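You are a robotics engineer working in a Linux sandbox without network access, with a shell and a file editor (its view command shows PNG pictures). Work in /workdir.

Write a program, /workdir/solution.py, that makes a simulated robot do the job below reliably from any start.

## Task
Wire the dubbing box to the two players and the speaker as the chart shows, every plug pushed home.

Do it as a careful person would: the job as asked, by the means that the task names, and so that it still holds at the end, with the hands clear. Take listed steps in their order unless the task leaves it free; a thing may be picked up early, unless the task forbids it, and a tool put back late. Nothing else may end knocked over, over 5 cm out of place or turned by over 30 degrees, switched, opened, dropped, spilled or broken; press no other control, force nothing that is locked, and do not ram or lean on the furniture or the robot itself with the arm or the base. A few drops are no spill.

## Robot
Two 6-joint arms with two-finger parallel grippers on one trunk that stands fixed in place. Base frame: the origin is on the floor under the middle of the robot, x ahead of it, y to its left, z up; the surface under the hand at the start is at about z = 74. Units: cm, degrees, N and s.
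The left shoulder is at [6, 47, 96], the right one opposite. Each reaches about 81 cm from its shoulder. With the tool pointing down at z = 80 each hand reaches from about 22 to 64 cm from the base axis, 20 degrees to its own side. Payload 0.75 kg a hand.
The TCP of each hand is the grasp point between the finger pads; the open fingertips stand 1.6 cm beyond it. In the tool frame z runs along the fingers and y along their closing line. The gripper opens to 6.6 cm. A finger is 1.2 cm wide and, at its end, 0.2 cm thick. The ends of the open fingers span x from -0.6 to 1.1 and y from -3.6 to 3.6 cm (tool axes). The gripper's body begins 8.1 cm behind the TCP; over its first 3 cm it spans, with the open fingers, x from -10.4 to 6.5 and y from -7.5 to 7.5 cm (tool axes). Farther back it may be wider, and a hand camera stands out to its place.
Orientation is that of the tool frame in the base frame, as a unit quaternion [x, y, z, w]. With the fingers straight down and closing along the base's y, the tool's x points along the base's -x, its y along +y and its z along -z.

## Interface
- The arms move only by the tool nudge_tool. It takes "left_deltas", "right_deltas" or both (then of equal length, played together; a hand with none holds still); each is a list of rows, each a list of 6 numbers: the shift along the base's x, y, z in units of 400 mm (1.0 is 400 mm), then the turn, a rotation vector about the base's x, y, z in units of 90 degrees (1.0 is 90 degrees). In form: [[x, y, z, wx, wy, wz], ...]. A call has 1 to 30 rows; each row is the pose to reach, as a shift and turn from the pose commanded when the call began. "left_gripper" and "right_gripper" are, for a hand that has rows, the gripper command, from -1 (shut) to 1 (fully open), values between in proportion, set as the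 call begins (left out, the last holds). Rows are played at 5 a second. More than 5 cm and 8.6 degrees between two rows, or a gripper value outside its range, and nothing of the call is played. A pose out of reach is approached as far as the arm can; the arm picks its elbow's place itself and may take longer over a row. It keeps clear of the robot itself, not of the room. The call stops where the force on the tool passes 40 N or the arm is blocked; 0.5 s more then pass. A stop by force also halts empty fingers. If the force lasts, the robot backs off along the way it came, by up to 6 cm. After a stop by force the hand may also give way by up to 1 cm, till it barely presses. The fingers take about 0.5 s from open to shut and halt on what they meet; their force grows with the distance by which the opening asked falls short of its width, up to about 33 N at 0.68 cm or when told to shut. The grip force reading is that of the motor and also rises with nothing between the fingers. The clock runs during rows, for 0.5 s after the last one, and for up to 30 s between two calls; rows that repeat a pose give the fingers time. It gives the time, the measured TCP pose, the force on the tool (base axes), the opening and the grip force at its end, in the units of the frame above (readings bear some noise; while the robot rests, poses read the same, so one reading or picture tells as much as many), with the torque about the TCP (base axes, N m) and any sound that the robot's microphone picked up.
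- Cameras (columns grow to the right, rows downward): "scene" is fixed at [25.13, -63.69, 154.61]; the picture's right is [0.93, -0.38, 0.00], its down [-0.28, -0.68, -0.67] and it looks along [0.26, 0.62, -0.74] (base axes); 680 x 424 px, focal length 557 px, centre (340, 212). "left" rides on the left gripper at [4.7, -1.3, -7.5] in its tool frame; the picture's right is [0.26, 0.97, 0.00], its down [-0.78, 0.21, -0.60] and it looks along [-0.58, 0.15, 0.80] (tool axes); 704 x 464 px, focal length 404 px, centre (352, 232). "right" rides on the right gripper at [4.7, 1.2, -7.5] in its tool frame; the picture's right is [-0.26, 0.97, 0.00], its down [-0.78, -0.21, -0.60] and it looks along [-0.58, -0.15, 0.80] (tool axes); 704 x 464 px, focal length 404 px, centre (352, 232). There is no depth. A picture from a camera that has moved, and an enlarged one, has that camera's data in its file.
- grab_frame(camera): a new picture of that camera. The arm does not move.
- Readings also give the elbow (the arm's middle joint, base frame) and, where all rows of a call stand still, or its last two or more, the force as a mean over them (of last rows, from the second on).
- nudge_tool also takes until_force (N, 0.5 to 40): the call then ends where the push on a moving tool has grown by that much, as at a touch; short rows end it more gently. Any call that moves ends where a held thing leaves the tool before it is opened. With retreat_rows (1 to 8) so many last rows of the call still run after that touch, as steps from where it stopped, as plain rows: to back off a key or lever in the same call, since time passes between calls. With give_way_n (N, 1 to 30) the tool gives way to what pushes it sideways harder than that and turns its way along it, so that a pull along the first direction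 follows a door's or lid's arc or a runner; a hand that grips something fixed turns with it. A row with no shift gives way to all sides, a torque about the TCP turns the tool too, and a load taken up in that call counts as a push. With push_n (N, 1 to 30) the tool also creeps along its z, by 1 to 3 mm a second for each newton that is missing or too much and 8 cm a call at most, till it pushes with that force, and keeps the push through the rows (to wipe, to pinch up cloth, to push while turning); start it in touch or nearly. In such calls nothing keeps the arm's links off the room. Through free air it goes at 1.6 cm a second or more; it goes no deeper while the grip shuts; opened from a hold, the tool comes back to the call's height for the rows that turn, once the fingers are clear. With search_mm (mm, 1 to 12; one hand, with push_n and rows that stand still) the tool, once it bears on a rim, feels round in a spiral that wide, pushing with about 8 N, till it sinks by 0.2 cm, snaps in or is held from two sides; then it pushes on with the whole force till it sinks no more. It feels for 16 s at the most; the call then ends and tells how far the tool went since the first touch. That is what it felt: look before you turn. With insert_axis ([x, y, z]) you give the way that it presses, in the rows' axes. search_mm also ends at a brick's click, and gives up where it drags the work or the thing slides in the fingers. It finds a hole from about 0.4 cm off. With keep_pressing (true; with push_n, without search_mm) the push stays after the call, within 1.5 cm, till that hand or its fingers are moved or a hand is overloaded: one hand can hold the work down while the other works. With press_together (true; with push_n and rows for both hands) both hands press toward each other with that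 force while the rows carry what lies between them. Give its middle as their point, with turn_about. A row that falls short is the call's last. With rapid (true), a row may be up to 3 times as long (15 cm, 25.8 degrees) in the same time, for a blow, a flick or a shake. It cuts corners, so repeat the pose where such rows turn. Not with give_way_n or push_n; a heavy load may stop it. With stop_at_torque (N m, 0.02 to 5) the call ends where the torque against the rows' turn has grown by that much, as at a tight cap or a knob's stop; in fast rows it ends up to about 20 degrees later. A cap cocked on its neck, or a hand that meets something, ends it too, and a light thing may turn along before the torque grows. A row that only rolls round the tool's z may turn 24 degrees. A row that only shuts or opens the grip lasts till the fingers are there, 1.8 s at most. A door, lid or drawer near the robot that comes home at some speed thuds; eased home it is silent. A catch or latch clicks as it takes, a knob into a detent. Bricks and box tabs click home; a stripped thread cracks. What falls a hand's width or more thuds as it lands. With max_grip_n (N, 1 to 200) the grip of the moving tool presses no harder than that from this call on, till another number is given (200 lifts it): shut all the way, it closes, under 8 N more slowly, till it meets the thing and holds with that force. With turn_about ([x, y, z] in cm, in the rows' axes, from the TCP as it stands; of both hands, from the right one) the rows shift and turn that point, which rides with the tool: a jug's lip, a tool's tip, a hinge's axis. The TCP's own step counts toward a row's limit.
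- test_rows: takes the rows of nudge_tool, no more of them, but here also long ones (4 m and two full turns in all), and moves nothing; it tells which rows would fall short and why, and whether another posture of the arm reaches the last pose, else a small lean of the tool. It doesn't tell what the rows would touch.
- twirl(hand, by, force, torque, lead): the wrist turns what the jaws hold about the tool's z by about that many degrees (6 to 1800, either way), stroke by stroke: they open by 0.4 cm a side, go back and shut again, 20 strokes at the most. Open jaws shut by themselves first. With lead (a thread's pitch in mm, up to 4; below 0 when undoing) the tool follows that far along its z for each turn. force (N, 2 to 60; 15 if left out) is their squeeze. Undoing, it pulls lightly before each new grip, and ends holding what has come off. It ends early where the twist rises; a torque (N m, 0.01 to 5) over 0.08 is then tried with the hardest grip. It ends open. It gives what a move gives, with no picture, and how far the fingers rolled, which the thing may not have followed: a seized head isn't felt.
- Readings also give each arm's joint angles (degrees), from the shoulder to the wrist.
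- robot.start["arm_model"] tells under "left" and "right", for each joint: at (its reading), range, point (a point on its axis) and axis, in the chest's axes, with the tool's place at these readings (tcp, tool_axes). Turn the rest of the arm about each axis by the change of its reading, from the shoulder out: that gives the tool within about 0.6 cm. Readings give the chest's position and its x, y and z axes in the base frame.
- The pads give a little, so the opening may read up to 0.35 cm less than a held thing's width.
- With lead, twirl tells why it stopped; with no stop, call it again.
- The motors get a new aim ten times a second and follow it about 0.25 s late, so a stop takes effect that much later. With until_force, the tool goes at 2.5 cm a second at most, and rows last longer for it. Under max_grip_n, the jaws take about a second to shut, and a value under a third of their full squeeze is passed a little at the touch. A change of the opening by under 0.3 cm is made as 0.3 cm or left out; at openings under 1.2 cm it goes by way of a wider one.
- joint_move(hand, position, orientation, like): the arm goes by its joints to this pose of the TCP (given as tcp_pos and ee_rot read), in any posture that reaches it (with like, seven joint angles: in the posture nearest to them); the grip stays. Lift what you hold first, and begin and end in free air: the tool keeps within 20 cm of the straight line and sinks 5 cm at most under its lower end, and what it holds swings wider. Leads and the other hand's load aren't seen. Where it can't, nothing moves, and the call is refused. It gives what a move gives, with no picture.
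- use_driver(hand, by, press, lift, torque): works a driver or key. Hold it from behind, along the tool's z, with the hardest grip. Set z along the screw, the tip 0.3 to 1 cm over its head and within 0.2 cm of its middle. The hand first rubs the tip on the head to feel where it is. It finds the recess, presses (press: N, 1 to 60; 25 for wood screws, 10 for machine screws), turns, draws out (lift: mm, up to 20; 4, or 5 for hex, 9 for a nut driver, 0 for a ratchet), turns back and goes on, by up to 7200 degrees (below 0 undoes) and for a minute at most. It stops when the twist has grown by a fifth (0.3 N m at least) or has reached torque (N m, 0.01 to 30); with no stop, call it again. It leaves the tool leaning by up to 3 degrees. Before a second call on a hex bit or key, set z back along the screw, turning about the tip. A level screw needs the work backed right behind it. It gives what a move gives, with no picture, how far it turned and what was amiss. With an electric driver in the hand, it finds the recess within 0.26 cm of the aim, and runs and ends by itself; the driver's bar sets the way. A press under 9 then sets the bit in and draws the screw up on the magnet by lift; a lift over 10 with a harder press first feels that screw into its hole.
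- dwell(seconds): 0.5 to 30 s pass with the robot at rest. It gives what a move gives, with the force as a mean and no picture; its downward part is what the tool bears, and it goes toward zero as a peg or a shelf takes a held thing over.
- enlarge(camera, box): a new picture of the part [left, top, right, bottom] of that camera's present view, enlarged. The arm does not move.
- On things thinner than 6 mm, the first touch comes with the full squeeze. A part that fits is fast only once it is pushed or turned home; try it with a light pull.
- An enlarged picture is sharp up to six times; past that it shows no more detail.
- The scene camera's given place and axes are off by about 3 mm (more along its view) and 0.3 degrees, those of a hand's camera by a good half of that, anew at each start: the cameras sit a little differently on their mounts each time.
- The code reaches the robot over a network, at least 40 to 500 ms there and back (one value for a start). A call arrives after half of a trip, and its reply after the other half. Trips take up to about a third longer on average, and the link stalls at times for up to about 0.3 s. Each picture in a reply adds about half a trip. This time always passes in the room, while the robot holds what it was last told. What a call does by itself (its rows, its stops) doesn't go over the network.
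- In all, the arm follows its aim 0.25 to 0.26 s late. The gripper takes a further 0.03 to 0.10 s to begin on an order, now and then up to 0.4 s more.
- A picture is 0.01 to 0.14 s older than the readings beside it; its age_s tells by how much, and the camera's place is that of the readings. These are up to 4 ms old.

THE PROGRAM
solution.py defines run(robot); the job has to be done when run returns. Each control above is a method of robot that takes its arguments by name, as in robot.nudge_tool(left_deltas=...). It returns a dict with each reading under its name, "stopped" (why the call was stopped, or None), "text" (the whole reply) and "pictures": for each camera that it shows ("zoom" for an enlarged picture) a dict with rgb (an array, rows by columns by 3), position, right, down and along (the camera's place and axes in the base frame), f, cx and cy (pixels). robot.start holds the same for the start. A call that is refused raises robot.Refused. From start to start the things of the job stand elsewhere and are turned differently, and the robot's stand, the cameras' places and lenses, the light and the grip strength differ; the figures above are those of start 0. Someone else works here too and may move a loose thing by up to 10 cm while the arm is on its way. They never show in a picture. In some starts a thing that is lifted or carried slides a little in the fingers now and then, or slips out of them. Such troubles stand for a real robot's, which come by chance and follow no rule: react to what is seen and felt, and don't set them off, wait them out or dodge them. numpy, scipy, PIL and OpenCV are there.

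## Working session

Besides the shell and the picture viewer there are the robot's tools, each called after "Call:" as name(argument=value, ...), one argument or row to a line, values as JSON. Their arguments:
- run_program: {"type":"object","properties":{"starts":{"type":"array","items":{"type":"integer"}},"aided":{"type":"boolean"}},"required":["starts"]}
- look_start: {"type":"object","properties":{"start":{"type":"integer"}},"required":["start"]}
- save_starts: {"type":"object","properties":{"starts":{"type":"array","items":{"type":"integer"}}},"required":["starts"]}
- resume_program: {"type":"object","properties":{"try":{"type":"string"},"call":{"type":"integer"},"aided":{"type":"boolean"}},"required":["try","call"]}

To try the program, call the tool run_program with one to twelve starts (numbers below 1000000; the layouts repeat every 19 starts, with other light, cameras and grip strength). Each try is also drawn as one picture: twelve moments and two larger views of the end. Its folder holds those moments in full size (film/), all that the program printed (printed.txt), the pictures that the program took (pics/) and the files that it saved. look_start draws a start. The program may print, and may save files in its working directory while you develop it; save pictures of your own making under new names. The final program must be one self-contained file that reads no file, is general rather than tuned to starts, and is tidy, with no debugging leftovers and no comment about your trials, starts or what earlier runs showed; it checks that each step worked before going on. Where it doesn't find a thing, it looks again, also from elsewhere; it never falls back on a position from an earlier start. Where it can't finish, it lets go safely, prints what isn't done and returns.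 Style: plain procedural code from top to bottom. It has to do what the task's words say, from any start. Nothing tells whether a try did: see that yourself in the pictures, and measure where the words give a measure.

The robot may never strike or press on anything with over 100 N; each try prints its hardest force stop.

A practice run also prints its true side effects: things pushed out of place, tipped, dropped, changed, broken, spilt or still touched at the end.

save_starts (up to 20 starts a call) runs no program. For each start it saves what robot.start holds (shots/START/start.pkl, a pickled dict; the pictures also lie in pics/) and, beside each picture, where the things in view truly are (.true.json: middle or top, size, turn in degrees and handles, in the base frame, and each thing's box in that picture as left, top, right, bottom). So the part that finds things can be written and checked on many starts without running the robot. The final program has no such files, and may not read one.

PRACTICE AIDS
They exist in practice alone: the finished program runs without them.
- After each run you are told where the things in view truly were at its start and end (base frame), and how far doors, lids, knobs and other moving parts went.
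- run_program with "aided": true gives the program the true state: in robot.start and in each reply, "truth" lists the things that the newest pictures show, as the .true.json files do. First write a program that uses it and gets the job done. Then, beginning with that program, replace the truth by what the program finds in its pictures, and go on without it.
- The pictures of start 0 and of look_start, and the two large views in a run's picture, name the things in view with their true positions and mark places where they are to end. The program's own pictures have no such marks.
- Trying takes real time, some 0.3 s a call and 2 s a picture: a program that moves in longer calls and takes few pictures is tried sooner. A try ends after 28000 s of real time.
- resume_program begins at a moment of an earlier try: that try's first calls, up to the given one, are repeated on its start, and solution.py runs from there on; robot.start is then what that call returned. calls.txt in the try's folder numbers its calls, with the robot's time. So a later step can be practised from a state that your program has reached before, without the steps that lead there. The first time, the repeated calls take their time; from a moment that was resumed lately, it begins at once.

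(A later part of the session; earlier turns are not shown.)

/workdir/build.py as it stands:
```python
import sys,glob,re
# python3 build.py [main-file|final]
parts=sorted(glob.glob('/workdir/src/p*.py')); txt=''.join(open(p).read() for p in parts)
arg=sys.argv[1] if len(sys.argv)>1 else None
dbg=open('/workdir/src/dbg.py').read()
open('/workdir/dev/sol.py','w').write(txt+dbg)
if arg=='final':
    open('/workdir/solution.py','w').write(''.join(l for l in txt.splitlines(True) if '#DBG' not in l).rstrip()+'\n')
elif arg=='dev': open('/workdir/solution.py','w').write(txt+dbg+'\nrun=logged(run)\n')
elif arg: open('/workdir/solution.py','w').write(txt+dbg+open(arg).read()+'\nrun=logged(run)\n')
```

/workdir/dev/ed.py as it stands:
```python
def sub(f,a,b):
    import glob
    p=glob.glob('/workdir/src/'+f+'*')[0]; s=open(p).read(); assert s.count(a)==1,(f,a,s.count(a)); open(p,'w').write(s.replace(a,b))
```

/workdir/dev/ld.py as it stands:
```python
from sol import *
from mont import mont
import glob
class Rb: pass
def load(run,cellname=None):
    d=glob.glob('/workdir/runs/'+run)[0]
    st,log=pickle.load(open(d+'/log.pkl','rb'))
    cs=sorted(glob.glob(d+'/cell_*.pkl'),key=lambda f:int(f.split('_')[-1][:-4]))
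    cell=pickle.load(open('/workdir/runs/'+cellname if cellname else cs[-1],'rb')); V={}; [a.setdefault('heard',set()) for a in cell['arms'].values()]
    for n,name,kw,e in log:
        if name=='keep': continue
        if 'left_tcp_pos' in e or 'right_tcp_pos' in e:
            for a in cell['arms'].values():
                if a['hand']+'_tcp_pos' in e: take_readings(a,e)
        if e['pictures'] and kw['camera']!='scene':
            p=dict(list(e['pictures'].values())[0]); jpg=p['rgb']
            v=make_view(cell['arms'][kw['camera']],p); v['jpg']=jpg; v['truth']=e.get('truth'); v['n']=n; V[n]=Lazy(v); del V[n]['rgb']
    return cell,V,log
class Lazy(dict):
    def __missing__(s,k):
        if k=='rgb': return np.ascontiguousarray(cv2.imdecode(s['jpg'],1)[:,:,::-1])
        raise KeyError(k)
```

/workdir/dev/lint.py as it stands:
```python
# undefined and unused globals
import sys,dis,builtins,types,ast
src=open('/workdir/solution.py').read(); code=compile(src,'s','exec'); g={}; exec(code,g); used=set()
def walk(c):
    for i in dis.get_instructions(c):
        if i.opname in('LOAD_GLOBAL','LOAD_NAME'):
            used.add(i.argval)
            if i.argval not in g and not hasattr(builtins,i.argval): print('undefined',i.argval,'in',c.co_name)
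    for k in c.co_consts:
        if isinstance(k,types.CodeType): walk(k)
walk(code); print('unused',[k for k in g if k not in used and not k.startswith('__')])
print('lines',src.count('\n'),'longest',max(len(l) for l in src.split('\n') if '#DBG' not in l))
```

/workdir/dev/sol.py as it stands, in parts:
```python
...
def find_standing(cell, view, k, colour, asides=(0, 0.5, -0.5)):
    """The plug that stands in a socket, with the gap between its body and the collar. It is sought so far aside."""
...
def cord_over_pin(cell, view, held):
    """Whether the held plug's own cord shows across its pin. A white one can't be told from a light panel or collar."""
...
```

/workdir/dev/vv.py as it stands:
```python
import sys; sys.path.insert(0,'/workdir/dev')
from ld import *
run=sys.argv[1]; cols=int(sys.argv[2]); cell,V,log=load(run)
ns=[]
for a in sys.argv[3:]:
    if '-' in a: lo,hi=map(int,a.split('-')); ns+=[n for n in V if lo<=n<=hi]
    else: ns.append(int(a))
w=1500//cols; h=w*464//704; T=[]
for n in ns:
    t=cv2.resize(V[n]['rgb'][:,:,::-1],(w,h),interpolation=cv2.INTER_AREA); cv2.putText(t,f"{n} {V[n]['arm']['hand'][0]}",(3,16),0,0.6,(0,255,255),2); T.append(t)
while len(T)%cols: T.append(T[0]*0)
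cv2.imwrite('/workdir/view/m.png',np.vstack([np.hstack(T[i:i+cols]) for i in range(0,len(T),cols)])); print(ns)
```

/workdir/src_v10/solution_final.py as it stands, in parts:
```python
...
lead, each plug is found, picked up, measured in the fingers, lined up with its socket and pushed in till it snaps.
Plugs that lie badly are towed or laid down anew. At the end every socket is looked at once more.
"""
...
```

```bash
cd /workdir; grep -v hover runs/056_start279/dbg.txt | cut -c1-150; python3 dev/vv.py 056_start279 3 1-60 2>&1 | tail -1
```

```text
[1 1560s]    way 2 0 3 0.2
[3 1564s]   inspect video LEFT False empty [] gap 0.28 match 0.92 rim 0.62 [-0.11 0.09 -0.16] [1. -0.03 0.01]
[5 1567s]   above 0.23 0.9 0.62 -20.0 2.02
[8 1573s]   down [0.07 0.08 -0.01] -0.05 [1.5 1.6 3.3]
[9 1574s]   sleeve r [0.11 0.05 0.01] 1.16 0.23
[10 1576s]     push 5.0 [0.07 0.01 0.02] [-15.07 -1.98 -8.1] 1.16 [0. 0.] [-0. -0. 0.]
[11 1577s]     push 8.0 [0.12 -0.02 0.09] [-20.16 -2.08 -7.9] 1.16 [0.1 -0.18] [-0. -0. 0.]
[12 1578s]     push 11.0 [1.17 0.05 -0.17] [-4.6 0.01 -1.4] 1.16 [-0.03 -0.93] [0. 0. -1.]
[13 1580s]     push 11.0 [2.36 0.12 -0.78] [-6.77 -1.43 -0.4] 1.16 [0.4 0.46] [0. 2. -1.]
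[14 1581s]   pulled [-2.26 -0.13 -0.71] set() 1.16
[16 1583s]   held [-0.33 0.03 0.83] lean 25.17 skew 0.01 match 0.76 open 1.16
[18 1590s]   tipped 70 0 0 10 [0.1 0.22 -0.21]
[19 1590s]   carry [42. -42. 105.] [33. -42. 102.] [44. -42. 80.]
[23 1599s]   held [-0.39 0.01 0.95] lean 23.72 skew 0.01 match 0.92 open 1.16
[24 1599s]   collar video LEFT [-0.09 0.09 0.06] 1.0 roll -20.0 cost 0.88 [19. 38. 112. -69. 28. 76.]
[29 1607s]     trim [-0.04 0.07] [-0.05 0.04]
[30 1609s]     enter 0 [-0.02 -0.06 -0.14] [-6.49 -2.05 3.]
[31 1611s]     enter 1 [0.4 0.02 -0.08] [-6.79 -0.95 1.3]
[32 1612s]     enter 3 [0.64 -0.01 -0.08] [-7.9 0.14 5.5]
[33 1614s]     push 5.0 [0.19 -0. -0.04] [-12.68 -2.69 4.] 1.16 [0. 0.] [-0. -0. 0.]
[34 1615s]     push 8.0 [0.35 0. -0.06] [-15.28 -2.71 2.7] 1.16 [0.01 0.32] [-1. 0. 0.]
[35 1617s]     push 11.0 [0.47 -0.04 -0.11] [-21.28 -2.85 4.8] 1.16 [0.01 0.81] [-1. 0. 0.]
[36 1618s]     push 14.0 [0.58 -0.07 -0.06] [-21.4 0.24 6.6] 1.16 [0.33 1.69] [-1. 0. 1.]
[37 1620s]     push 17.0 [0.71 -0.11 -0.08] [-22.98 -3.37 3.9] 1.16 [0.88 2.18] [-2. 0. 2.]
[38 1621s]    !! right ['heard: snap'] [49.29 -42.51 78.74]
[38 1621s]     push 20.0 [1.03 -0.06 -0.06] [-21.19 -1.25 1.7] 1.16 [1.77 2.81] [-2. 0. 3.]
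[39 1622s]     push 20.0 [1.11 -0.05 -0.02] [-29.26 -5.11 3.3] 1.16 [2.29 3.29] [-3. -0. 3.]
[40 1624s]   UNIT 3 moved [0.05 -0. 0.] 0.0
[40 1624s]   HOME right blue 10 0 True [1.75 0.09 -0.07]
[44 1630s]   inspect video LEFT True empty [] gap 0.0 match 1.0 rim 0.93 [0.1 0.02 -0.08] [1. 0.01 -0.03]
[44 1630s] END {3: True, 2: True, 8: True, 9: True, 4: True, 1: True, 7: True, 6: True, 11: True, 0: True, 5: True, 10: np.True_} [0, 1, 0, 0, 1, 0, 0
IndexError: list index out of range
```

Call:
resume_program(
  try="055_start279",
  call=483,
)

```text
start 279: the program ran to its end; ended at 960 s after 61 calls; force stops 0; side effects: none; picture: runs/057_start279/film.png
truly, at the start (base frame, cm): green lead middle [22.2, -5.2, 74.3]; green plug middle [19.2, 16.0, 74.6], turned 5.0 degrees; green plug middle [23.1, 16.2, 74.6], turned 4.0 degrees; white lead middle [22.6, -47.8, 74.3]; white plug middle [22.8, -33.9, 74.6], turned -7.0 degrees; white plug middle [26.8, -34.4, 74.6], turned -8.0 degrees; red lead middle [43.8, -44.9, 74.3]; red plug middle [37.4, -37.5, 74.8], turned 36.0 degrees; red plug middle [41.0, -36.1, 74.9], turned 34.0 degrees; yellow lead middle [38.6, -29.5, 74.4]; yellow plug middle [31.3, -23.0, 74.6], turned 36.0 degrees; yellow plug middle [34.5, -20.7, 74.6], turned 36.0 degrees; blue lead middle [41.2, 11.9, 74.3]; blue plug middle [39.4, 26.0, 74.6], turned 0.0 degrees; orange lead middle [40.8, 11.9, 74.5]; orange plug middle [30.5, 28.0, 74.6], turned 27.0 degrees
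truly, at the end (base frame, cm): green lead middle [22.3, -5.2, 74.3]; green plug middle [19.2, 16.0, 74.7], turned 5.0 degrees; green plug middle [23.1, 16.2, 74.6], turned 4.0 degrees; white lead middle [38.4, -0.8, 75.3]; red lead middle [41.6, -3.3, 76.9]; yellow lead middle [45.4, -37.2, 76.2]; yellow plug middle [49.9, -37.9, 78.2], turned -90.0 degrees; yellow plug middle [50.0, -28.5, 78.2], turned -88.0 degrees; blue lead middle [38.4, -37.1, 76.1]; blue plug middle [50.0, -24.5, 78.2], turned -89.0 degrees; blue plug middle [49.9, -42.5, 78.2], turned 91.0 degrees; orange lead middle [39.2, 11.3, 74.4]; orange plug middle [30.5, 27.9, 74.7], turned 27.0 degrees; orange plug middle [33.8, 29.4, 74.7], turned 3.0 degrees; video player middle [59.5, -48.0, 79.3], turned -90.0 degrees; dubbing box middle [59.6, -18.5, 78.5], turned -90.0 degrees
```

Call:
resume_program(
  try="055_start276",
  call=309,
)

```text
start 276: the program ran to its end; ended at 500 s after 44 calls; force stops 0; side effects: none; picture: runs/058_start276/film.png
truly, at the start (base frame, cm): green lead middle [28.6, 5.8, 74.3]; green plug middle [26.5, 27.2, 74.6], turned 2.0 degrees; green plug middle [30.5, 27.2, 74.6], turned 2.0 degrees; white lead middle [41.3, -30.1, 74.3]; white plug middle [36.9, -16.7, 74.6], turned 9.0 degrees; white plug middle [40.9, -16.1, 74.6], turned 9.0 degrees; red lead middle [44.3, -37.7, 75.1]; red plug middle [44.2, -28.2, 74.7], turned -16.0 degrees; red plug middle [48.0, -29.0, 74.6], turned -12.0 degrees; yellow lead middle [36.6, -45.9, 74.4]; yellow plug middle [34.4, -36.2, 74.9], turned 8.0 degrees; yellow plug middle [38.7, -36.5, 74.6], turned -5.0 degrees; blue lead middle [43.2, 10.8, 74.3]; blue plug middle [42.3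, 25.2, 74.6], turned -7.0 degrees; blue plug middle [46.3, 24.7, 74.6], turned -7.0 degrees; orange lead middle [34.3, 12.9, 74.4]
truly, at the end (base frame, cm): green lead middle [28.6, 5.8, 74.3]; green plug middle [26.5, 27.2, 74.6], turned 2.0 degrees; green plug middle [30.5, 27.2, 74.6], turned 2.0 degrees; white lead middle [42.5, -3.7, 76.3]; white plug middle [54.9, 4.0, 78.1], turned -90.0 degrees; white plug middle [55.0, -12.5, 78.2], turned -90.0 degrees; red lead middle [48.5, -1.8, 76.7]; red plug middle [55.0, -8.5, 78.2], turned -89.0 degrees; red plug middle [54.9, -0.5, 78.2], turned -90.0 degrees; yellow lead middle [47.7, -36.4, 76.4]; yellow plug middle [52.4, -38.4, 78.2], turned -96.0 degrees; yellow plug middle [55.0, -28.5, 78.2], turned -90.0 degrees; blue lead middle [43.6, 10.8, 74.3]; blue plug middle [42.4, 25.2, 74.7], turned -7.0 degrees; blue plug middle [46.4, 24.7, 74.7], turned -7.0 degrees; orange lead middle [34.3, 12.9, 74.4]
```

```bash
cd /workdir; grep -v -E "hover|  push" runs/057_start279/dbg.txt | cut -c1-140; echo; grep -v -E "hover|  push" runs/058_start276/dbg.txt | cut -c1-140
```

```text
[3 857s]  found blue 1 [([32.1, -32.5, 74.6] 136, 0.9)] 
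[5 864s]   close 0.0 [([32.08, -32.49, 74.67] 137, 0.91)] 
[5 864s]  PLAN blue right direct video LEFT [25. 0. 0.] 2.37
[5 864s]   clutter [0.15 0.02 0.38 0.01] pin [0.1 0.1]
[7 867s]   pick refit [0.02 -0.03 0.09] h 0.57 pitch -0.01 0.83 0.88
[9 871s]   down [-0.21 0.01 -0.07] 0.16 [1.1 0.2 4.5]
[12 874s]   held [-0.03 0.01 1.55] lean 23.91 skew 0.0 match 0.76 open 1.16
[12 874s]   stray [0. 0. 0. 0. 0.05 0.]
[12 874s]   carry [34. -34. 107.] [33. -42. 102.] [44. -42. 81.]
[13 878s]    !! right ['heard: thud', 'stopped in row 9 (right hand): the held thing left the tool; the commanded pose is now the measured o
[14 879s]   lay at [34.12 -30. 90. 0.] cost 1.9
[14 879s]  LOST
[18 888s]   inspect video LEFT None empty [10] gap 0.4 match 0.35 rim 0.25 [0.65 -0.48 0.16] [0.99 0.09 0.07]
[20 891s]   inspect port 5 True empty [] gap 0.03 match 1.0 rim 0.99 [0.13 -0.03 -0.06] [1. 0.01 -0.03]
[22 894s]  found blue 1 [([33., -35.7, 74.3] 104, 1.0)] 
[24 899s]   close 0.0 [([32.92, -35.51, 74.63] 105, 1.0)] 
[24 899s]  PLAN blue right direct video LEFT [25. 0. 0.] 1.42
[24 899s]   clutter [0. 0. 0. 0.] pin [0. 0.]
[26 902s]   pick refit [-0. 0.01 -0.02] h 0.42 pitch 0.01 1.0 1.0
[30 909s]   down [-0.04 0.05 -0.16] 0.16 [-4.8 -3.5 12.8]
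[33 913s]   held [0.12 0.04 1.34] lean 24.27 skew 0.01 match 0.88 open 1.15
[33 913s]   stray [0. 0. 0. 0. 0. 0.03]
[33 913s]   carry [34. -37. 102.] [33. -42. 102.] [44. -42. 81.]
[38 926s]   held [0.16 0.03 1.27] lean 25.19 skew 0.0 match 0.96 open 1.15
[39 926s]   collar video LEFT [-0.1 0.14 0.07] 1.0 roll -20.0 cost 1.04 [20. 36. 111. -64. 29. 72.]
[44 935s]     trim [0.01 0.07] [-0.07 0.06]
[45 936s]     enter 0 [0.1 -0.03 0.01] [-6.19 -1.65 2.7]
[46 938s]     enter 1 [0.35 -0.04 -0.05] [-6.59 -0.85 3.9]
[47 940s]     enter 3 [0.52 -0.03 -0.05] [-9. -0.57 4.5]
[48 941s]     enter 6 [0.55 -0.03 -0.05] [-11.7 -0.59 4.]
[54 950s]    !! right ['heard: snap'] [49.33 -42.29 79.29]
[57 953s]   HOME right blue 10 0 True [1.52 -0.01 -0.13]
[61 960s]   inspect video LEFT True empty [] gap 0.03 match 1.0 rim 0.93 [0.11 0.02 -0.06] [1. 0.02 -0.02]
[61 960s] END {3: True, 2: True, 8: True, 9: True, 4: True, 1: True, 7: np.True_, 10: np.True_} [0, 1, 0, 0, 1, 0, 0, 0, 0, 1, 0, 0]

[3 442s]  found white 1 [([33.9, -15., 74.9] -44, 1.0)] 
[5 449s]    off [-0.39 0.88 -1.76]
[7 451s]   close 1.2 [([34.08, -15.13, 74.96] -44, 0.97)] 
[7 451s]  PLAN white left direct tape LEFT [37. 0. 0.] 2.66
[7 451s]   clutter [0. 0. 0. 0.] pin [0. 0.]
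[9 453s]   pick refit [0.16 -0.14 -0.22] h 0.64 pitch -0.0 0.96 1.0
[11 456s]   down [-0.19 -0.34 -0.22] 0.29 [-8.5 17.3 13.9]
[14 459s]   held [0.11 0.12 1.51] lean 38.62 skew 0.01 match 0.64 open 1.16
[14 459s]   stray [0. 0. 0. 0. 0. 0.]
[14 459s]   carry [37. -14. 105.] [36. 4. 99.] [49. 4. 81.]
[19 470s]   held [0.3 0.08 1.25] lean 37.61 skew 0.01 match 0.84 open 1.16
[20 470s]   collar tape LEFT [-0.09 -0.14 0.13] 1.0 roll 0.0 cost 0.72 [-53. 66. 53. 45. 46. -81.]
[25 476s]     trim [-0.01 0.08] [0.16 -0.07]
[30 482s]     trim [-0.07 0.11] [-0.05 0.12]
[31 484s]     enter 0 [-0.02 -0.09 -0.02] [-14.23 14.47 5.1]
[32 485s]     enter 1 [-0. -0.09 -0.02] [-17.93 15.39 7.2]
[33 486s]     enter 3 [-0. -0.08 -0.05] [-12.87 7.06 6.7]
[34 488s]     enter 6 [0.39 -0. -0.03] [-7.89 2.44 0.6]
[35 489s]     enter 6 [0.68 0.01 -0.03] [-14.46 8.87 3.6]
[39 494s]    !! left ['heard: snap'] [53.89 4.3 79.29]
[42 497s]   HOME left white 1 0 True [1.24 -0.03 -0.]
[44 500s] END {3: True, 2: True, 8: True, 9: True, 4: True, 1: True} [0, 0, 0, 0, 0, 0, 0, 0, 1, 0, 0, 0]
```

```bash
cd /workdir && python3 build.py && cat > dev/t1.py <<'E'
import sys; sys.path.insert(0,'/workdir/dev')
from hp import *
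hit=[]
for i,h in enumerate(H):
    if h['held']['colour']!='white':
        v=Lazy(h['views'][0]); v['rgb']=v['rgb']
        if cord_over_pin({},v,h['held']): hit.append((i,h['run']))
print(len(H),hit)
E
cat > dev/t2.py <<'E'
import sys,re,os; sys.path.insert(0,'/workdir/dev')
from ld import *
res=[]
for d in sorted(glob.glob('/workdir/runs/055_start*'))+sorted(glob.glob('/workdir/runs/039_start*')):
    r=os.path.basename(d); cell,V,log=load(r); col={k:c for c,ks in cell['wiring'].items() for k in ks}
    for l in open(d+'/dbg.txt'):
        m=re.match(r'\[(\d+) .*inspect .* empty \[([\d ]+)\]',l)
        if m and int(m.group(1)) in V:
            v=V[int(m.group(1))]; v['rgb']=v['rgb']
            for j in map(int,m.group(2).split()):
                p=find_standing(cell,v,j,col[j]); res.append((round(float(min(p['match'],p['rim'])),2),col[j],j,r,int(m.group(1))))
print(len(res),sum(x[1]=='white' for x in res)); [print(x) for x in sorted(res)[::-1][:6]]
E
(timeout 200 python3 dev/t1.py & timeout 200 python3 dev/t2.py; wait) 2>&1 | tail
```

```text
47 2
(0.52, 'orange', 6, '055_start285', 196)
(0.47, 'orange', 6, '055_start285', 212)
(0.45, 'orange', 6, '055_start285', 181)
(0.4, 'blue', 7, '039_start244', 856)
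(0.4, 'blue', 7, '039_start244', 850)
(0.36, 'blue', 7, '039_start244', 858)
855 [(7, '024_start190'), (256, '027_start224'), (468, '034_start2415'), (697, '042_start256'), (778, '055_start279')]
```

```bash
cd /workdir && python3 - <<'E'
import sys; sys.path.insert(0,'dev')
from ed import *
sub('p1', "Plugs that lie badly are towed or laid down anew. At the end every socket is looked at once more.",
 "Plugs that lie badly are towed or laid down anew. At the end every socket is looked at once more, and a plug that\nis not home is pressed again, or pulled out and plugged in anew.")
E
python3 build.py final && python3 dev/lint.py; python3 -c "import ast,sys; ast.parse(open('solution.py').read()); print('ok')"; grep -n -E "DBG|\bD\(|SAVE|pickle|open\(" solution.py | head; awk 'length>135' solution.py | wc -l; wc -l solution.py; rm -rf src_v12; cp -r src src_v12; cp solution.py src_v12/solution_final.py
```

```text
unused ['run']
lines 2001 longest 143
ok
2
2001 solution.py
```

Call:
run_program(
  starts=[286,287,288,289,290,291,292,293,294,295,296,297],
)

```text
start 286: the program ran to its end; ended at 1372 s after 782 calls; force stops 3, the hardest at 40 N; side effects: none; picture: runs/059_start286/film.png
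truly, at the start (base frame, cm): green lead middle [28.3, 4.2, 74.3]; green plug middle [25.9, 25.5, 74.6], turned 3.0 degrees; green plug middle [29.9, 25.6, 74.6], turned 3.0 degrees; white lead middle [42.1, -24.5, 74.3]; white plug middle [34.3, -12.9, 74.6], turned 27.0 degrees; white plug middle [37.8, -11.1, 74.6], turned 27.0 degrees; red lead middle [50.3, -27.8, 74.9]; red plug middle [43.6, -20.8, 74.6], turned 27.0 degrees; red plug middle [47.1, -19.0, 74.6], turned 28.0 degrees; yellow lead middle [31.2, -31.1, 74.4]; yellow plug middle [30.6, -21.3, 74.8], turned -1.0 degrees; yellow plug middle [34.8, -22.0, 74.6], turned -11.0 degrees; blue lead middle [44.3, 11.9, 74.3]; blue plug middle [43.5, 26.1, 74.6], turned -2.0 degrees; blue plug middle [47.5, 25.9, 74.6], turned -3.0 degrees; orange lead middle [46.4, 18.2, 74.4]
truly, at the end (base frame, cm): green lead middle [41.2, 3.7, 75.5]; green plug middle [55.0, -11.5, 78.2], turned -90.0 degrees; green plug middle [54.0, 25.1, 78.2], turned -71.0 degrees; white lead middle [42.9, 3.0, 75.5]; white plug middle [54.9, 9.1, 78.2], turned -91.0 degrees; white plug middle [55.0, -7.5, 78.2], turned -89.0 degrees; red lead middle [46.3, -0.2, 76.3]; red plug middle [54.9, 4.6, 78.2], turned -89.0 degrees; red plug middle [55.0, -3.5, 78.2], turned -89.0 degrees; yellow lead middle [47.3, -29.7, 76.1]; yellow plug middle [54.2, -33.0, 78.2], turned -105.0 degrees; blue lead middle [41.3, -27.4, 75.2]; blue plug middle [53.1, -37.4, 78.2], turned -104.0 degrees; orange lead middle [40.4, -26.9, 75.3]; orange plug middle [55.0, -15.5, 78.2], turned 90.0 degrees; orange plug middle [51.9, -41.7, 78.2], turned -101.0 degrees
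All twelve plugs are home.

start 287: the program ran to its end; ended at 1128 s after 692 calls; force stops 1, the hardest at 40 N; side effects: none; picture: runs/059_start287/film.png
truly, at the start (base frame, cm): green lead middle [32.1, -3.9, 74.4]; green plug middle [24.4, 16.2, 74.6], turned 17.0 degrees; green plug middle [28.2, 17.3, 74.6], turned 17.0 degrees; white lead middle [43.9, -33.5, 74.3]; white plug middle [41.5, -20.3, 74.6], turned 1.0 degrees; white plug middle [43.1, -19.4, 74.6], turned 11.0 degrees; red lead middle [51.4, -47.9, 74.6]; red plug middle [47.8, -39.2, 74.8], turned 26.0 degrees; red plug middle [51.6, -38.4, 74.6], turned 10.0 degrees; yellow lead middle [31.9, -44.1, 74.4]; yellow plug middle [33.8, -34.5, 74.8], turned -15.0 degrees; yellow plug middle [37.7, -36.4, 74.6], turned -27.0 degrees; blue lead middle [38.6, 10.8, 74.4]; blue plug middle [43.5, 24.3, 74.6], turned -29.0 degrees; blue plug middle [47.0, 22.4, 74.6], turned -29.0 degrees; orange lead middle [33.0, 7.9, 74.5]
truly, at the end (base frame, cm): green lead middle [42.1, -5.4, 75.6]; green plug middle [55.0, -21.5, 78.2], turned 89.0 degrees; green plug middle [54.7, 16.6, 78.2], turned 102.0 degrees; white lead middle [42.3, -8.4, 75.5]; white plug middle [55.0, -1.1, 78.2], turned 90.0 degrees; white plug middle [55.0, -17.5, 78.2], turned -90.0 degrees; red lead middle [46.5, -11.0, 76.2]; red plug middle [55.0, -5.6, 78.2], turned -89.0 degrees; red plug middle [55.0, -13.5, 78.2], turned -90.0 degrees; yellow lead middle [46.2, -38.4, 76.0]; yellow plug middle [55.0, -33.5, 78.2], turned -90.0 degrees; yellow plug middle [54.9, -43.0, 78.2], turned -90.0 degrees; blue lead middle [43.9, -41.1, 76.1]; blue plug middle [54.9, -29.5, 78.2], turned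 -90.0 degrees; blue plug middle [54.9, -47.5, 78.2], turned 89.0 degrees; orange lead middle [39.1, -33.5, 75.8]
All twelve plugs are home.

start 288: the program ran to its end; ended at 951 s after 605 calls; force stops 0; side effects: none; picture: runs/059_start288/film.png
truly, at the start (base frame, cm): green lead middle [22.6, 0.8, 72.6]; green plug middle [25.1, 21.6, 74.6], turned -13.0 degrees; green plug middle [29.0, 20.7, 74.6], turned -13.0 degrees; white lead middle [31.6, -32.3, 74.3]; white plug middle [34.2, -18.7, 74.6], turned -17.0 degrees; white plug middle [38.0, -19.9, 74.6], turned -17.0 degrees; red lead middle [43.9, -50.1, 74.5]; red plug middle [47.2, -41.1, 74.8], turned -27.0 degrees; red plug middle [50.5, -43.4, 74.6], turned -36.0 degrees; yellow lead middle [51.0, -36.2, 74.4]; yellow plug middle [44.9, -28.7, 74.6], turned 27.0 degrees; yellow plug middle [48.5, -26.9, 74.6], turned 27.0 degrees; blue lead middle [41.4, 10.2, 74.3]; blue plug middle [45.2, 24.1, 74.6], turned -26.0 degrees; blue plug middle [48.8, 22.3, 74.6], turned -26.0 degrees; orange lead middle [30.5, 8.0, 74.3]
truly, at the end (base frame, cm): green lead middle [42.9, -7.3, 75.3]; green plug middle [54.9, -21.5, 78.2], turned 83.0 degrees; green plug middle [54.7, 14.5, 78.2], turned -73.0 degrees; white lead middle [45.8, -9.1, 76.3]; white plug middle [54.9, -1.0, 78.2], turned 91.0 degrees; white plug middle [54.9, -17.5, 78.2], turned -89.0 degrees; red lead middle [52.6, -7.0, 76.3]; red plug middle [54.9, -13.5, 78.2], turned -90.0 degrees; red plug middle [54.9, -5.5, 78.2], turned -90.0 degrees; yellow lead middle [48.6, -39.9, 76.5]; yellow plug middle [54.9, -33.5, 78.2], turned -88.0 degrees; yellow plug middle [54.9, -43.0, 78.2], turned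 90.0 degrees; blue lead middle [42.1, -39.8, 75.2]; blue plug middle [54.9, -29.5, 78.2], turned 88.0 degrees; blue plug middle [54.9, -47.5, 78.2], turned 85.0 degrees; orange lead middle [41.8, -42.1, 75.6]
All twelve plugs are home.

start 289: the program ran to its end; ended at 1297 s after 836 calls; force stops 4, the hardest at 40 N; side effects: none; picture: runs/059_start289/film.png
truly, at the start (base frame, cm): green lead middle [36.5, 5.5, 74.3]; green plug middle [31.4, 26.4, 74.6], turned 10.0 degrees; green plug middle [35.4, 27.0, 74.6], turned 10.0 degrees; white lead middle [35.8, -49.3, 74.3]; white plug middle [32.1, -35.9, 74.6], turned 8.0 degrees; white plug middle [36.2, -35.4, 74.6], turned 8.0 degrees; red lead middle [46.9, -40.1, 74.5]; red plug middle [48.0, -30.5, 74.8], turned -13.0 degrees; red plug middle [51.7, -32.0, 74.6], turned -22.0 degrees; yellow lead middle [37.4, -35.1, 74.9]; yellow plug middle [36.0, -25.4, 74.6], turned -5.0 degrees; yellow plug middle [40.0, -25.8, 74.6], turned -5.0 degrees; blue lead middle [49.6, 17.4, 74.3]; blue plug middle [46.8, 31.4, 74.6], turned 4.0 degrees; blue plug middle [50.8, 31.7, 74.6], turned 4.0 degrees; orange lead middle [46.9, -0.4, 74.3]
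truly, at the end (base frame, cm): green lead middle [42.1, -0.2, 75.0]; green plug middle [59.9, -16.5, 78.2], turned 88.0 degrees; green plug middle [54.8, 19.6, 78.2], turned -83.0 degrees; white lead middle [47.7, -4.0, 75.1]; white plug middle [59.8, 3.9, 78.2], turned -90.0 degrees; white plug middle [59.9, -12.4, 78.2], turned -90.0 degrees; red lead middle [52.0, -5.8, 76.5]; red plug middle [60.0, -0.6, 78.2], turned -90.0 degrees; red plug middle [60.0, -8.4, 78.2], turned -90.0 degrees; yellow lead middle [52.4, -33.9, 76.0]; yellow plug middle [59.3, -38.0, 78.2], turned -102.0 degrees; yellow plug middle [59.9, -28.4, 78.2], turned -89.0 degrees; blue lead middle [49.3, -35.8, 75.7]; blue plug middle [59.9, -24.4, 78.2], turned 89.0 degrees; blue plug middle [58.3, -42.4, 78.2], turned 78.0 degrees; orange lead middle [47.5, -36.1, 75.6]
All twelve plugs are home.

start 290: the program ran to its end; ended at 1359 s after 717 calls; force stops 1, the hardest at 40 N; side effects: none; picture: runs/059_start290/film.png
truly, at the start (base frame, cm): green lead middle [31.0, 16.4, 74.3]; green plug middle [24.1, 36.8, 74.6], turned 14.0 degrees; green plug middle [28.0, 37.7, 74.6], turned 14.0 degrees; white lead middle [23.8, -19.2, 74.3]; white plug middle [29.9, -6.6, 74.6], turned -16.0 degrees; red lead middle [42.9, -15.7, 74.4]; red plug middle [42.9, -6.1, 74.8], turned -7.0 degrees; red plug middle [47.0, -7.1, 74.6], turned -13.0 degrees; yellow lead middle [47.5, -23.2, 74.5]; yellow plug middle [43.2, -13.6, 74.7], turned 21.0 degrees; yellow plug middle [48.7, -14.0, 74.6], turned 6.0 degrees; blue lead middle [40.9, 17.2, 74.4]; blue plug middle [40.5, 31.4, 74.6], turned -6.0 degrees; blue plug middle [44.6, 31.0, 74.6], turned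 -6.0 degrees; orange lead middle [34.6, 9.0, 74.3]; orange plug middle [28.2, 27.1, 74.6], turned 20.0 degrees
truly, at the end (base frame, cm): green lead middle [40.6, 7.1, 75.1]; green plug middle [55.0, -6.5, 78.2], turned -90.0 degrees; green plug middle [54.7, 30.4, 78.2], turned -84.0 degrees; white lead middle [42.7, 3.8, 75.4]; white plug middle [54.9, 13.9, 78.2], turned 91.0 degrees; white plug middle [55.0, -2.5, 78.2], turned -87.0 degrees; red lead middle [46.4, 4.2, 76.2]; red plug middle [54.9, 9.5, 78.2], turned -90.0 degrees; red plug middle [55.0, 1.5, 78.2], turned -90.0 degrees; yellow lead middle [48.0, -25.4, 76.0]; yellow plug middle [55.0, -18.5, 78.2], turned 90.0 degrees; yellow plug middle [54.5, -28.1, 78.2], turned 88.0 degrees; blue lead middle [45.0, -25.0, 76.1]; blue plug middle [54.3, -32.6, 78.2], turned -93.0 degrees; blue plug middle [55.0, -14.5, 78.2], turned -90.0 degrees; orange lead middle [42.4, -15.6, 76.5]
All twelve plugs are home.

start 291: the program ran to its end; ended at 1140 s after 784 calls; force stops 4, the hardest at 40 N; side effects: none; picture: runs/059_start291/film.png
truly, at the start (base frame, cm): green lead middle [28.9, -4.0, 74.0]; green plug middle [30.9, 17.3, 74.6], turned -10.0 degrees; green plug middle [34.8, 16.6, 74.6], turned -10.0 degrees; white lead middle [30.4, -49.6, 74.3]; white plug middle [29.3, -35.8, 74.6], turned -2.0 degrees; white plug middle [33.3, -36.0, 74.6], turned -2.0 degrees; red lead middle [51.8, -31.0, 74.5]; red plug middle [47.1, -22.6, 74.8], turned 23.0 degrees; red plug middle [51.0, -21.6, 74.6], turned 14.0 degrees; yellow lead middle [41.0, -43.4, 74.4]; yellow plug middle [39.7, -33.6, 74.8], turned 3.0 degrees; yellow plug middle [44.0, -34.1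, 74.6], turned -8.0 degrees; blue lead middle [49.1, 11.6, 74.4]; blue plug middle [48.2, 25.8, 74.6], turned -5.0 degrees; blue plug middle [52.2, 25.5, 74.6], turned -5.0 degrees; orange lead middle [46.6, 5.4, 74.3]
truly, at the end (base frame, cm): green lead middle [44.9, -5.1, 75.1]; green plug middle [59.9, -21.5, 78.2], turned -90.0 degrees; green plug middle [58.3, 16.3, 78.2], turned -84.0 degrees; white lead middle [50.7, -9.2, 76.0]; white plug middle [59.8, -1.1, 78.2], turned 91.0 degrees; white plug middle [59.9, -17.6, 78.2], turned -89.0 degrees; red lead middle [51.6, -11.2, 75.9]; red plug middle [60.0, -5.5, 78.2], turned -88.0 degrees; red plug middle [59.9, -13.6, 78.2], turned -89.0 degrees; yellow lead middle [53.0, -39.6, 76.0]; yellow plug middle [59.6, -42.9, 78.2], turned -95.0 degrees; yellow plug middle [60.0, -33.6, 78.2], turned -89.0 degrees; blue lead middle [46.9, -38.9, 75.1]; blue plug middle [60.0, -29.6, 78.2], turned 90.0 degrees; blue plug middle [59.2, -47.4, 78.2], turned -91.0 degrees; orange lead middle [46.9, -37.9, 75.6]
All twelve plugs are home.

start 292: the program ran to its end; ended at 1062 s after 702 calls; force stops 3, the hardest at 40 N; side effects: none; picture: runs/059_start292/film.png
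truly, at the start (base frame, cm): green lead middle [27.7, 7.9, 74.3]; green plug middle [24.8, 29.1, 74.6], turned 4.0 degrees; green plug middle [28.8, 29.4, 74.6], turned 4.0 degrees; white lead middle [37.9, -39.6, 74.4]; white plug middle [28.1, -29.5, 74.6], turned 35.0 degrees; white plug middle [31.8, -27.1, 75.0], turned 57.0 degrees; red lead middle [42.8, -35.1, 74.6]; red plug middle [42.8, -25.5, 74.6], turned -13.0 degrees; red plug middle [46.7, -26.4, 74.6], turned -13.0 degrees; yellow lead middle [34.0, -24.1, 74.3]; yellow plug middle [32.6, -14.4, 74.6], turned -3.0 degrees; yellow plug middle [36.5, -14.7, 74.6], turned -3.0 degrees; blue lead middle [49.1, 23.1, 74.3]; orange lead middle [31.2, 21.3, 74.4]; orange plug middle [33.8, 40.2, 74.6], turned -12.0 degrees; orange plug middle [37.7, 39.3, 74.6], turned -12.0 degrees
truly, at the end (base frame, cm): green lead middle [39.6, 10.0, 75.2]; green plug middle [55.0, -6.5, 78.2], turned -88.0 degrees; green plug middle [51.7, 29.8, 78.2], turned -81.0 degrees; white lead middle [42.4, 6.9, 75.6]; white plug middle [55.0, -2.5, 78.2], turned -100.0 degrees; white plug middle [54.9, 13.9, 78.2], turned 85.0 degrees; red lead middle [46.5, 4.0, 76.1]; red plug middle [55.0, 9.4, 78.2], turned -89.0 degrees; red plug middle [55.0, 1.5, 78.2], turned -87.0 degrees; yellow lead middle [48.2, -25.6, 76.0]; yellow plug middle [55.0, -28.0, 78.2], turned -90.0 degrees; yellow plug middle [54.9, -18.5, 78.2], turned -87.0 degrees; blue lead middle [42.2, -25.1, 75.2]; blue plug middle [54.9, -14.5, 78.2], turned -89.0 degrees; blue plug middle [54.9, -32.5, 78.2], turned 89.0 degrees; orange lead middle [44.2, -26.2, 75.6]
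All twelve plugs are home.

start 293: the program ran to its end; ended at 1142 s after 772 calls; force stops 2, the hardest at 47 N; side effects: none; picture: runs/059_start293/film.png
truly, at the start (base frame, cm): green lead middle [22.9, 1.3, 74.3]; green plug middle [20.4, 22.6, 74.6], turned 3.0 degrees; green plug middle [24.4, 22.8, 74.6], turned 3.0 degrees; white lead middle [27.9, -37.4, 74.3]; white plug middle [22.8, -24.4, 74.6], turned 13.0 degrees; white plug middle [26.7, -23.5, 74.6], turned 12.0 degrees; red lead middle [34.9, -32.9, 74.7]; red plug middle [33.6, -23.2, 74.7], turned -6.0 degrees; red plug middle [37.6, -23.9, 74.6], turned -10.0 degrees; yellow lead middle [26.8, -42.4, 74.4]; yellow plug middle [22.6, -33.1, 74.9], turned 28.0 degrees; yellow plug middle [27.0, -33.1, 74.6], turned 9.0 degrees; blue lead middle [45.5, 9.1, 74.3]; blue plug middle [41.4, 22.7, 74.6], turned 9.0 degrees; blue plug middle [45.4, 23.4, 74.6], turned 9.0 degrees; orange lead middle [31.4, 7.8, 74.3]
truly, at the end (base frame, cm): green lead middle [38.7, -5.6, 75.6]; green plug middle [50.0, -21.5, 78.2], turned -89.0 degrees; green plug middle [50.0, 14.5, 78.2], turned -89.0 degrees; white lead middle [37.1, -8.9, 76.1]; white plug middle [50.0, -17.5, 78.2], turned 91.0 degrees; white plug middle [49.9, -1.0, 78.2], turned 90.0 degrees; red lead middle [41.6, -11.1, 76.1]; red plug middle [50.0, -5.5, 78.2], turned -90.0 degrees; red plug middle [50.0, -13.5, 78.2], turned -90.0 degrees; yellow lead middle [42.7, -37.8, 76.0]; yellow plug middle [50.0, -33.5, 78.2], turned -90.0 degrees; yellow plug middle [50.0, -43.0, 78.2], turned 90.0 degrees; blue lead middle [38.2, -39.5, 75.2]; blue plug middle [50.0, -29.5, 78.2], turned -89.0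 degrees; blue plug middle [50.0, -47.5, 78.2], turned 90.0 degrees; orange lead middle [37.8, -40.1, 76.0]
All twelve plugs are home.

start 294: the program ran to its end; ended at 1321 s after 865 calls; force stops 3, the hardest at 40 N; side effects: none; picture: runs/059_start294/film.png
truly, at the start (base frame, cm): green lead middle [33.4, -9.0, 74.3]; green plug middle [26.3, 11.2, 74.6], turned 15.0 degrees; green plug middle [30.2, 12.2, 74.6], turned 15.0 degrees; white lead middle [35.7, -44.0, 74.3]; white plug middle [30.4, -31.1, 74.6], turned 16.0 degrees; white plug middle [34.2, -30.1, 74.6], turned 16.0 degrees; red lead middle [44.7, -49.9, 74.5]; red plug middle [42.0, -40.7, 74.8], turned 9.0 degrees; red plug middle [46.0, -40.5, 74.6], turned 2.0 degrees; yellow lead middle [38.9, -38.1, 74.7]; yellow plug middle [39.7, -28.4, 74.7], turned -14.0 degrees; yellow plug middle [43.5, -29.6, 74.6], turned -19.0 degrees; blue lead middle [44.9, 4.0, 74.3]; blue plug middle [46.6, 18.2, 74.6], turned -15.0 degrees; blue plug middle [50.4, 17.1, 74.6], turned -15.0 degrees; orange lead middle [39.6, 2.6, 74.4]
truly, at the end (base frame, cm): green lead middle [39.7, -9.2, 75.1]; green plug middle [55.0, -26.5, 78.2], turned -92.0 degrees; green plug middle [54.9, 10.1, 78.2], turned -87.0 degrees; white lead middle [42.5, -16.1, 75.3]; white plug middle [54.9, -6.0, 78.2], turned -89.0 degrees; white plug middle [55.0, -22.5, 78.2], turned -89.0 degrees; red lead middle [46.7, -16.6, 76.6]; red plug middle [55.0, -10.5, 78.2], turned -89.0 degrees; red plug middle [55.0, -18.5, 78.2], turned -90.0 degrees; yellow lead middle [48.5, -46.5, 76.2]; yellow plug middle [54.6, -48.9, 78.2], turned -96.0 degrees; yellow plug middle [55.0, -38.5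, 78.2], turned -90.0 degrees; blue lead middle [44.3, -43.4, 75.0]; blue plug middle [55.0, -34.5, 78.2], turned 90.0 degrees; blue plug middle [54.2, -53.4, 78.2], turned 84.0 degrees; orange lead middle [44.8, -39.4, 75.6]
All twelve plugs are home.

start 295: the program ran to its end; ended at 1591 s after 1016 calls; force stops 4, the hardest at 42 N; side effects: none; picture: runs/059_start295/film.png
truly, at the start (base frame, cm): green lead middle [28.6, 5.8, 74.3]; green plug middle [26.5, 27.2, 74.6], turned 2.0 degrees; green plug middle [30.5, 27.2, 74.6], turned 2.0 degrees; white lead middle [41.2, -30.1, 74.3]; white plug middle [36.9, -16.7, 74.6], turned 9.0 degrees; white plug middle [40.9, -16.2, 74.6], turned 9.0 degrees; red lead middle [44.3, -37.7, 75.1]; red plug middle [44.2, -28.2, 74.7], turned -16.0 degrees; red plug middle [48.0, -29.1, 74.6], turned -12.0 degrees; yellow lead middle [36.6, -45.9, 74.4]; yellow plug middle [34.4, -36.3, 74.9], turned 8.0 degrees; yellow plug middle [38.7, -36.5, 74.6], turned -5.0 degrees; blue lead middle [43.2, 10.8, 74.3]; blue plug middle [42.3, 25.1, 74.6], turned -7.0 degrees; blue plug middle [46.3, 24.7, 74.6], turned -7.0 degrees; orange lead middle [34.3, 12.9, 74.4]
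truly, at the end (base frame, cm): green lead middle [39.4, 2.6, 75.4]; green plug middle [55.0, -16.5, 78.2], turned -89.0 degrees; green plug middle [53.3, 20.3, 78.2], turned -89.0 degrees; white lead middle [44.1, -0.4, 76.5]; white plug middle [54.9, 4.0, 78.2], turned 90.0 degrees; white plug middle [55.0, -12.5, 78.2], turned -91.0 degrees; red lead middle [46.4, -5.6, 76.0]; red plug middle [54.9, -0.5, 78.2], turned -89.0 degrees; red plug middle [55.0, -8.5, 78.2], turned -89.0 degrees; yellow lead middle [51.0, -36.6, 76.3]; yellow plug middle [54.3, -37.8, 78.2], turned -101.0 degrees; yellow plug middle [55.0, -28.5, 78.2], turned -90.0 degrees; blue lead middle [44.4, -38.1, 75.5]; blue plug middle [55.0, -24.5, 78.2], turned -90.0 degrees; blue plug middle [53.3, -42.1, 78.2], turned 77.0 degrees; orange lead middle [41.9, -36.6, 75.5]
All twelve plugs are home.

start 296: the program ran to its end; ended at 1100 s after 690 calls; force stops 3, the hardest at 40 N; side effects: none; picture: runs/059_start296/film.png
truly, at the start (base frame, cm): green lead middle [31.4, 4.9, 74.3]; green plug middle [27.5, 26.1, 74.6], turned 6.0 degrees; green plug middle [31.5, 26.4, 74.6], turned 6.0 degrees; white lead middle [39.5, -25.7, 74.4]; white plug middle [30.3, -15.1, 74.6], turned 32.0 degrees; white plug middle [33.9, -13.1, 75.0], turned 35.0 degrees; red lead middle [47.1, -21.4, 74.7]; red plug middle [46.6, -11.9, 74.6], turned -12.0 degrees; red plug middle [50.5, -12.7, 74.6], turned -11.0 degrees; yellow lead middle [46.1, -29.1, 74.4]; yellow plug middle [41.9, -20.3, 74.7], turned 17.0 degrees; yellow plug middle [46.1, -19.4, 74.7], turned 17.0 degrees; blue lead middle [44.8, 11.2, 74.3]; blue plug middle [47.3, 25.1, 74.7], turned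 -21.0 degrees; blue plug middle [51.1, 24.1, 74.6], turned -15.0 degrees; orange lead middle [46.1, 18.7, 74.4]
truly, at the end (base frame, cm): green lead middle [40.1, 6.5, 74.9]; green plug middle [55.0, -11.5, 78.2], turned -90.0 degrees; green plug middle [55.0, 24.5, 78.2], turned -89.0 degrees; white lead middle [47.1, 6.3, 76.9]; white plug middle [55.0, -7.5, 78.2], turned -90.0 degrees; white plug middle [55.0, 9.1, 78.2], turned -89.0 degrees; red lead middle [48.7, 3.6, 76.4]; red plug middle [55.0, -3.5, 78.2], turned 87.0 degrees; red plug middle [55.0, 4.5, 78.2], turned -90.0 degrees; yellow lead middle [45.9, -27.6, 76.0]; yellow plug middle [55.0, -23.4, 78.2], turned -90.0 degrees; yellow plug middle [54.2, -33.6, 78.2], turned -90.0 degrees; blue lead middle [41.7, -29.7, 75.2]; blue plug middle [55.0, -19.5, 78.2], turned -89.0 degrees; blue plug middle [54.2, -38.1, 78.2], turned -80.0 degrees; orange lead middle [41.4, -34.1, 75.5]
All twelve plugs are home.

start 297: the program ran to its end; ended at 1228 s after 729 calls; force stops 0; side effects: none; picture: runs/059_start297/film.png
truly, at the start (base frame, cm): green lead middle [28.5, 0.2, 74.3]; green plug middle [24.0, 21.3, 74.6], turned 7.0 degrees; green plug middle [28.0, 21.7, 74.6], turned 7.0 degrees; white lead middle [27.7, -29.6, 74.4]; white plug middle [26.5, -15.8, 74.6], turned -2.0 degrees; white plug middle [30.5, -15.9, 74.7], turned -6.0 degrees; red lead middle [50.2, -45.1, 74.5]; red plug middle [45.9, -36.5, 74.8], turned 20.0 degrees; red plug middle [49.8, -35.6, 74.6], turned 11.0 degrees; yellow lead middle [42.7, -26.6, 74.4]; yellow plug middle [41.1, -16.9, 74.8], turned 5.0 degrees; yellow plug middle [45.3, -17.2, 74.6], turned -5.0 degrees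; blue lead middle [41.6, 11.9, 74.3]; blue plug middle [43.9, 26.0, 74.6], turned -17.0 degrees; blue plug middle [47.7, 24.8, 74.6], turned -17.0 degrees; orange lead middle [33.0, 10.4, 74.3]
truly, at the end (base frame, cm): green lead middle [42.6, 0.7, 75.2]; green plug middle [55.0, -16.5, 78.2], turned -90.0 degrees; green plug middle [54.3, 22.0, 78.2], turned -73.0 degrees; white lead middle [47.9, 2.5, 76.8]; white plug middle [54.9, 3.9, 78.2], turned -90.0 degrees; white plug middle [55.0, -12.5, 78.2], turned -90.0 degrees; red lead middle [48.0, -3.1, 76.3]; red plug middle [55.0, -8.5, 78.2], turned -90.0 degrees; red plug middle [55.0, -0.6, 78.2], turned -89.0 degrees; yellow lead middle [48.3, -33.7, 75.9]; yellow plug middle [55.0, -37.9, 78.2], turned -90.0 degrees; yellow plug middle [55.0, -28.5, 78.2], turned -90.0 degrees; blue lead middle [43.1, -34.7, 75.2]; blue plug middle [55.0, -24.5, 78.2], turned -90.0 degrees; blue plug middle [55.0, -42.4, 78.2], turned 84.0 degrees; orange lead middle [42.6, -37.9, 75.8]
All twelve plugs are home.
```

```bash
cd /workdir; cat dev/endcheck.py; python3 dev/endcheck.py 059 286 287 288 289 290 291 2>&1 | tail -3
```

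```text
import sys, glob, os, cv2, numpy as np
run=sys.argv[1]; starts=sys.argv[2:]
rows=[]
for s in starts:
    P=sorted(glob.glob(f'runs/{run}_start{s}/pics/*.png'), key=lambda p:int(os.path.basename(p).split('_')[0]))
    tiles=[]
    for p in (P[-12],P[-10],P[-8],P[-5],P[-2],P[-1]):
        im=cv2.imread(p); h,w=im.shape[:2]
        t=im[h//2-130:h//2+70, w//2-160:w//2+160].copy()
        cv2.putText(t,f'{s} {os.path.basename(p)[:-4]}',(3,14),0,0.45,(0,255,255),1)
        tiles.append(t)
    rows.append(np.hstack(tiles))
cv2.imwrite('view/end.png',np.vstack(rows))
```

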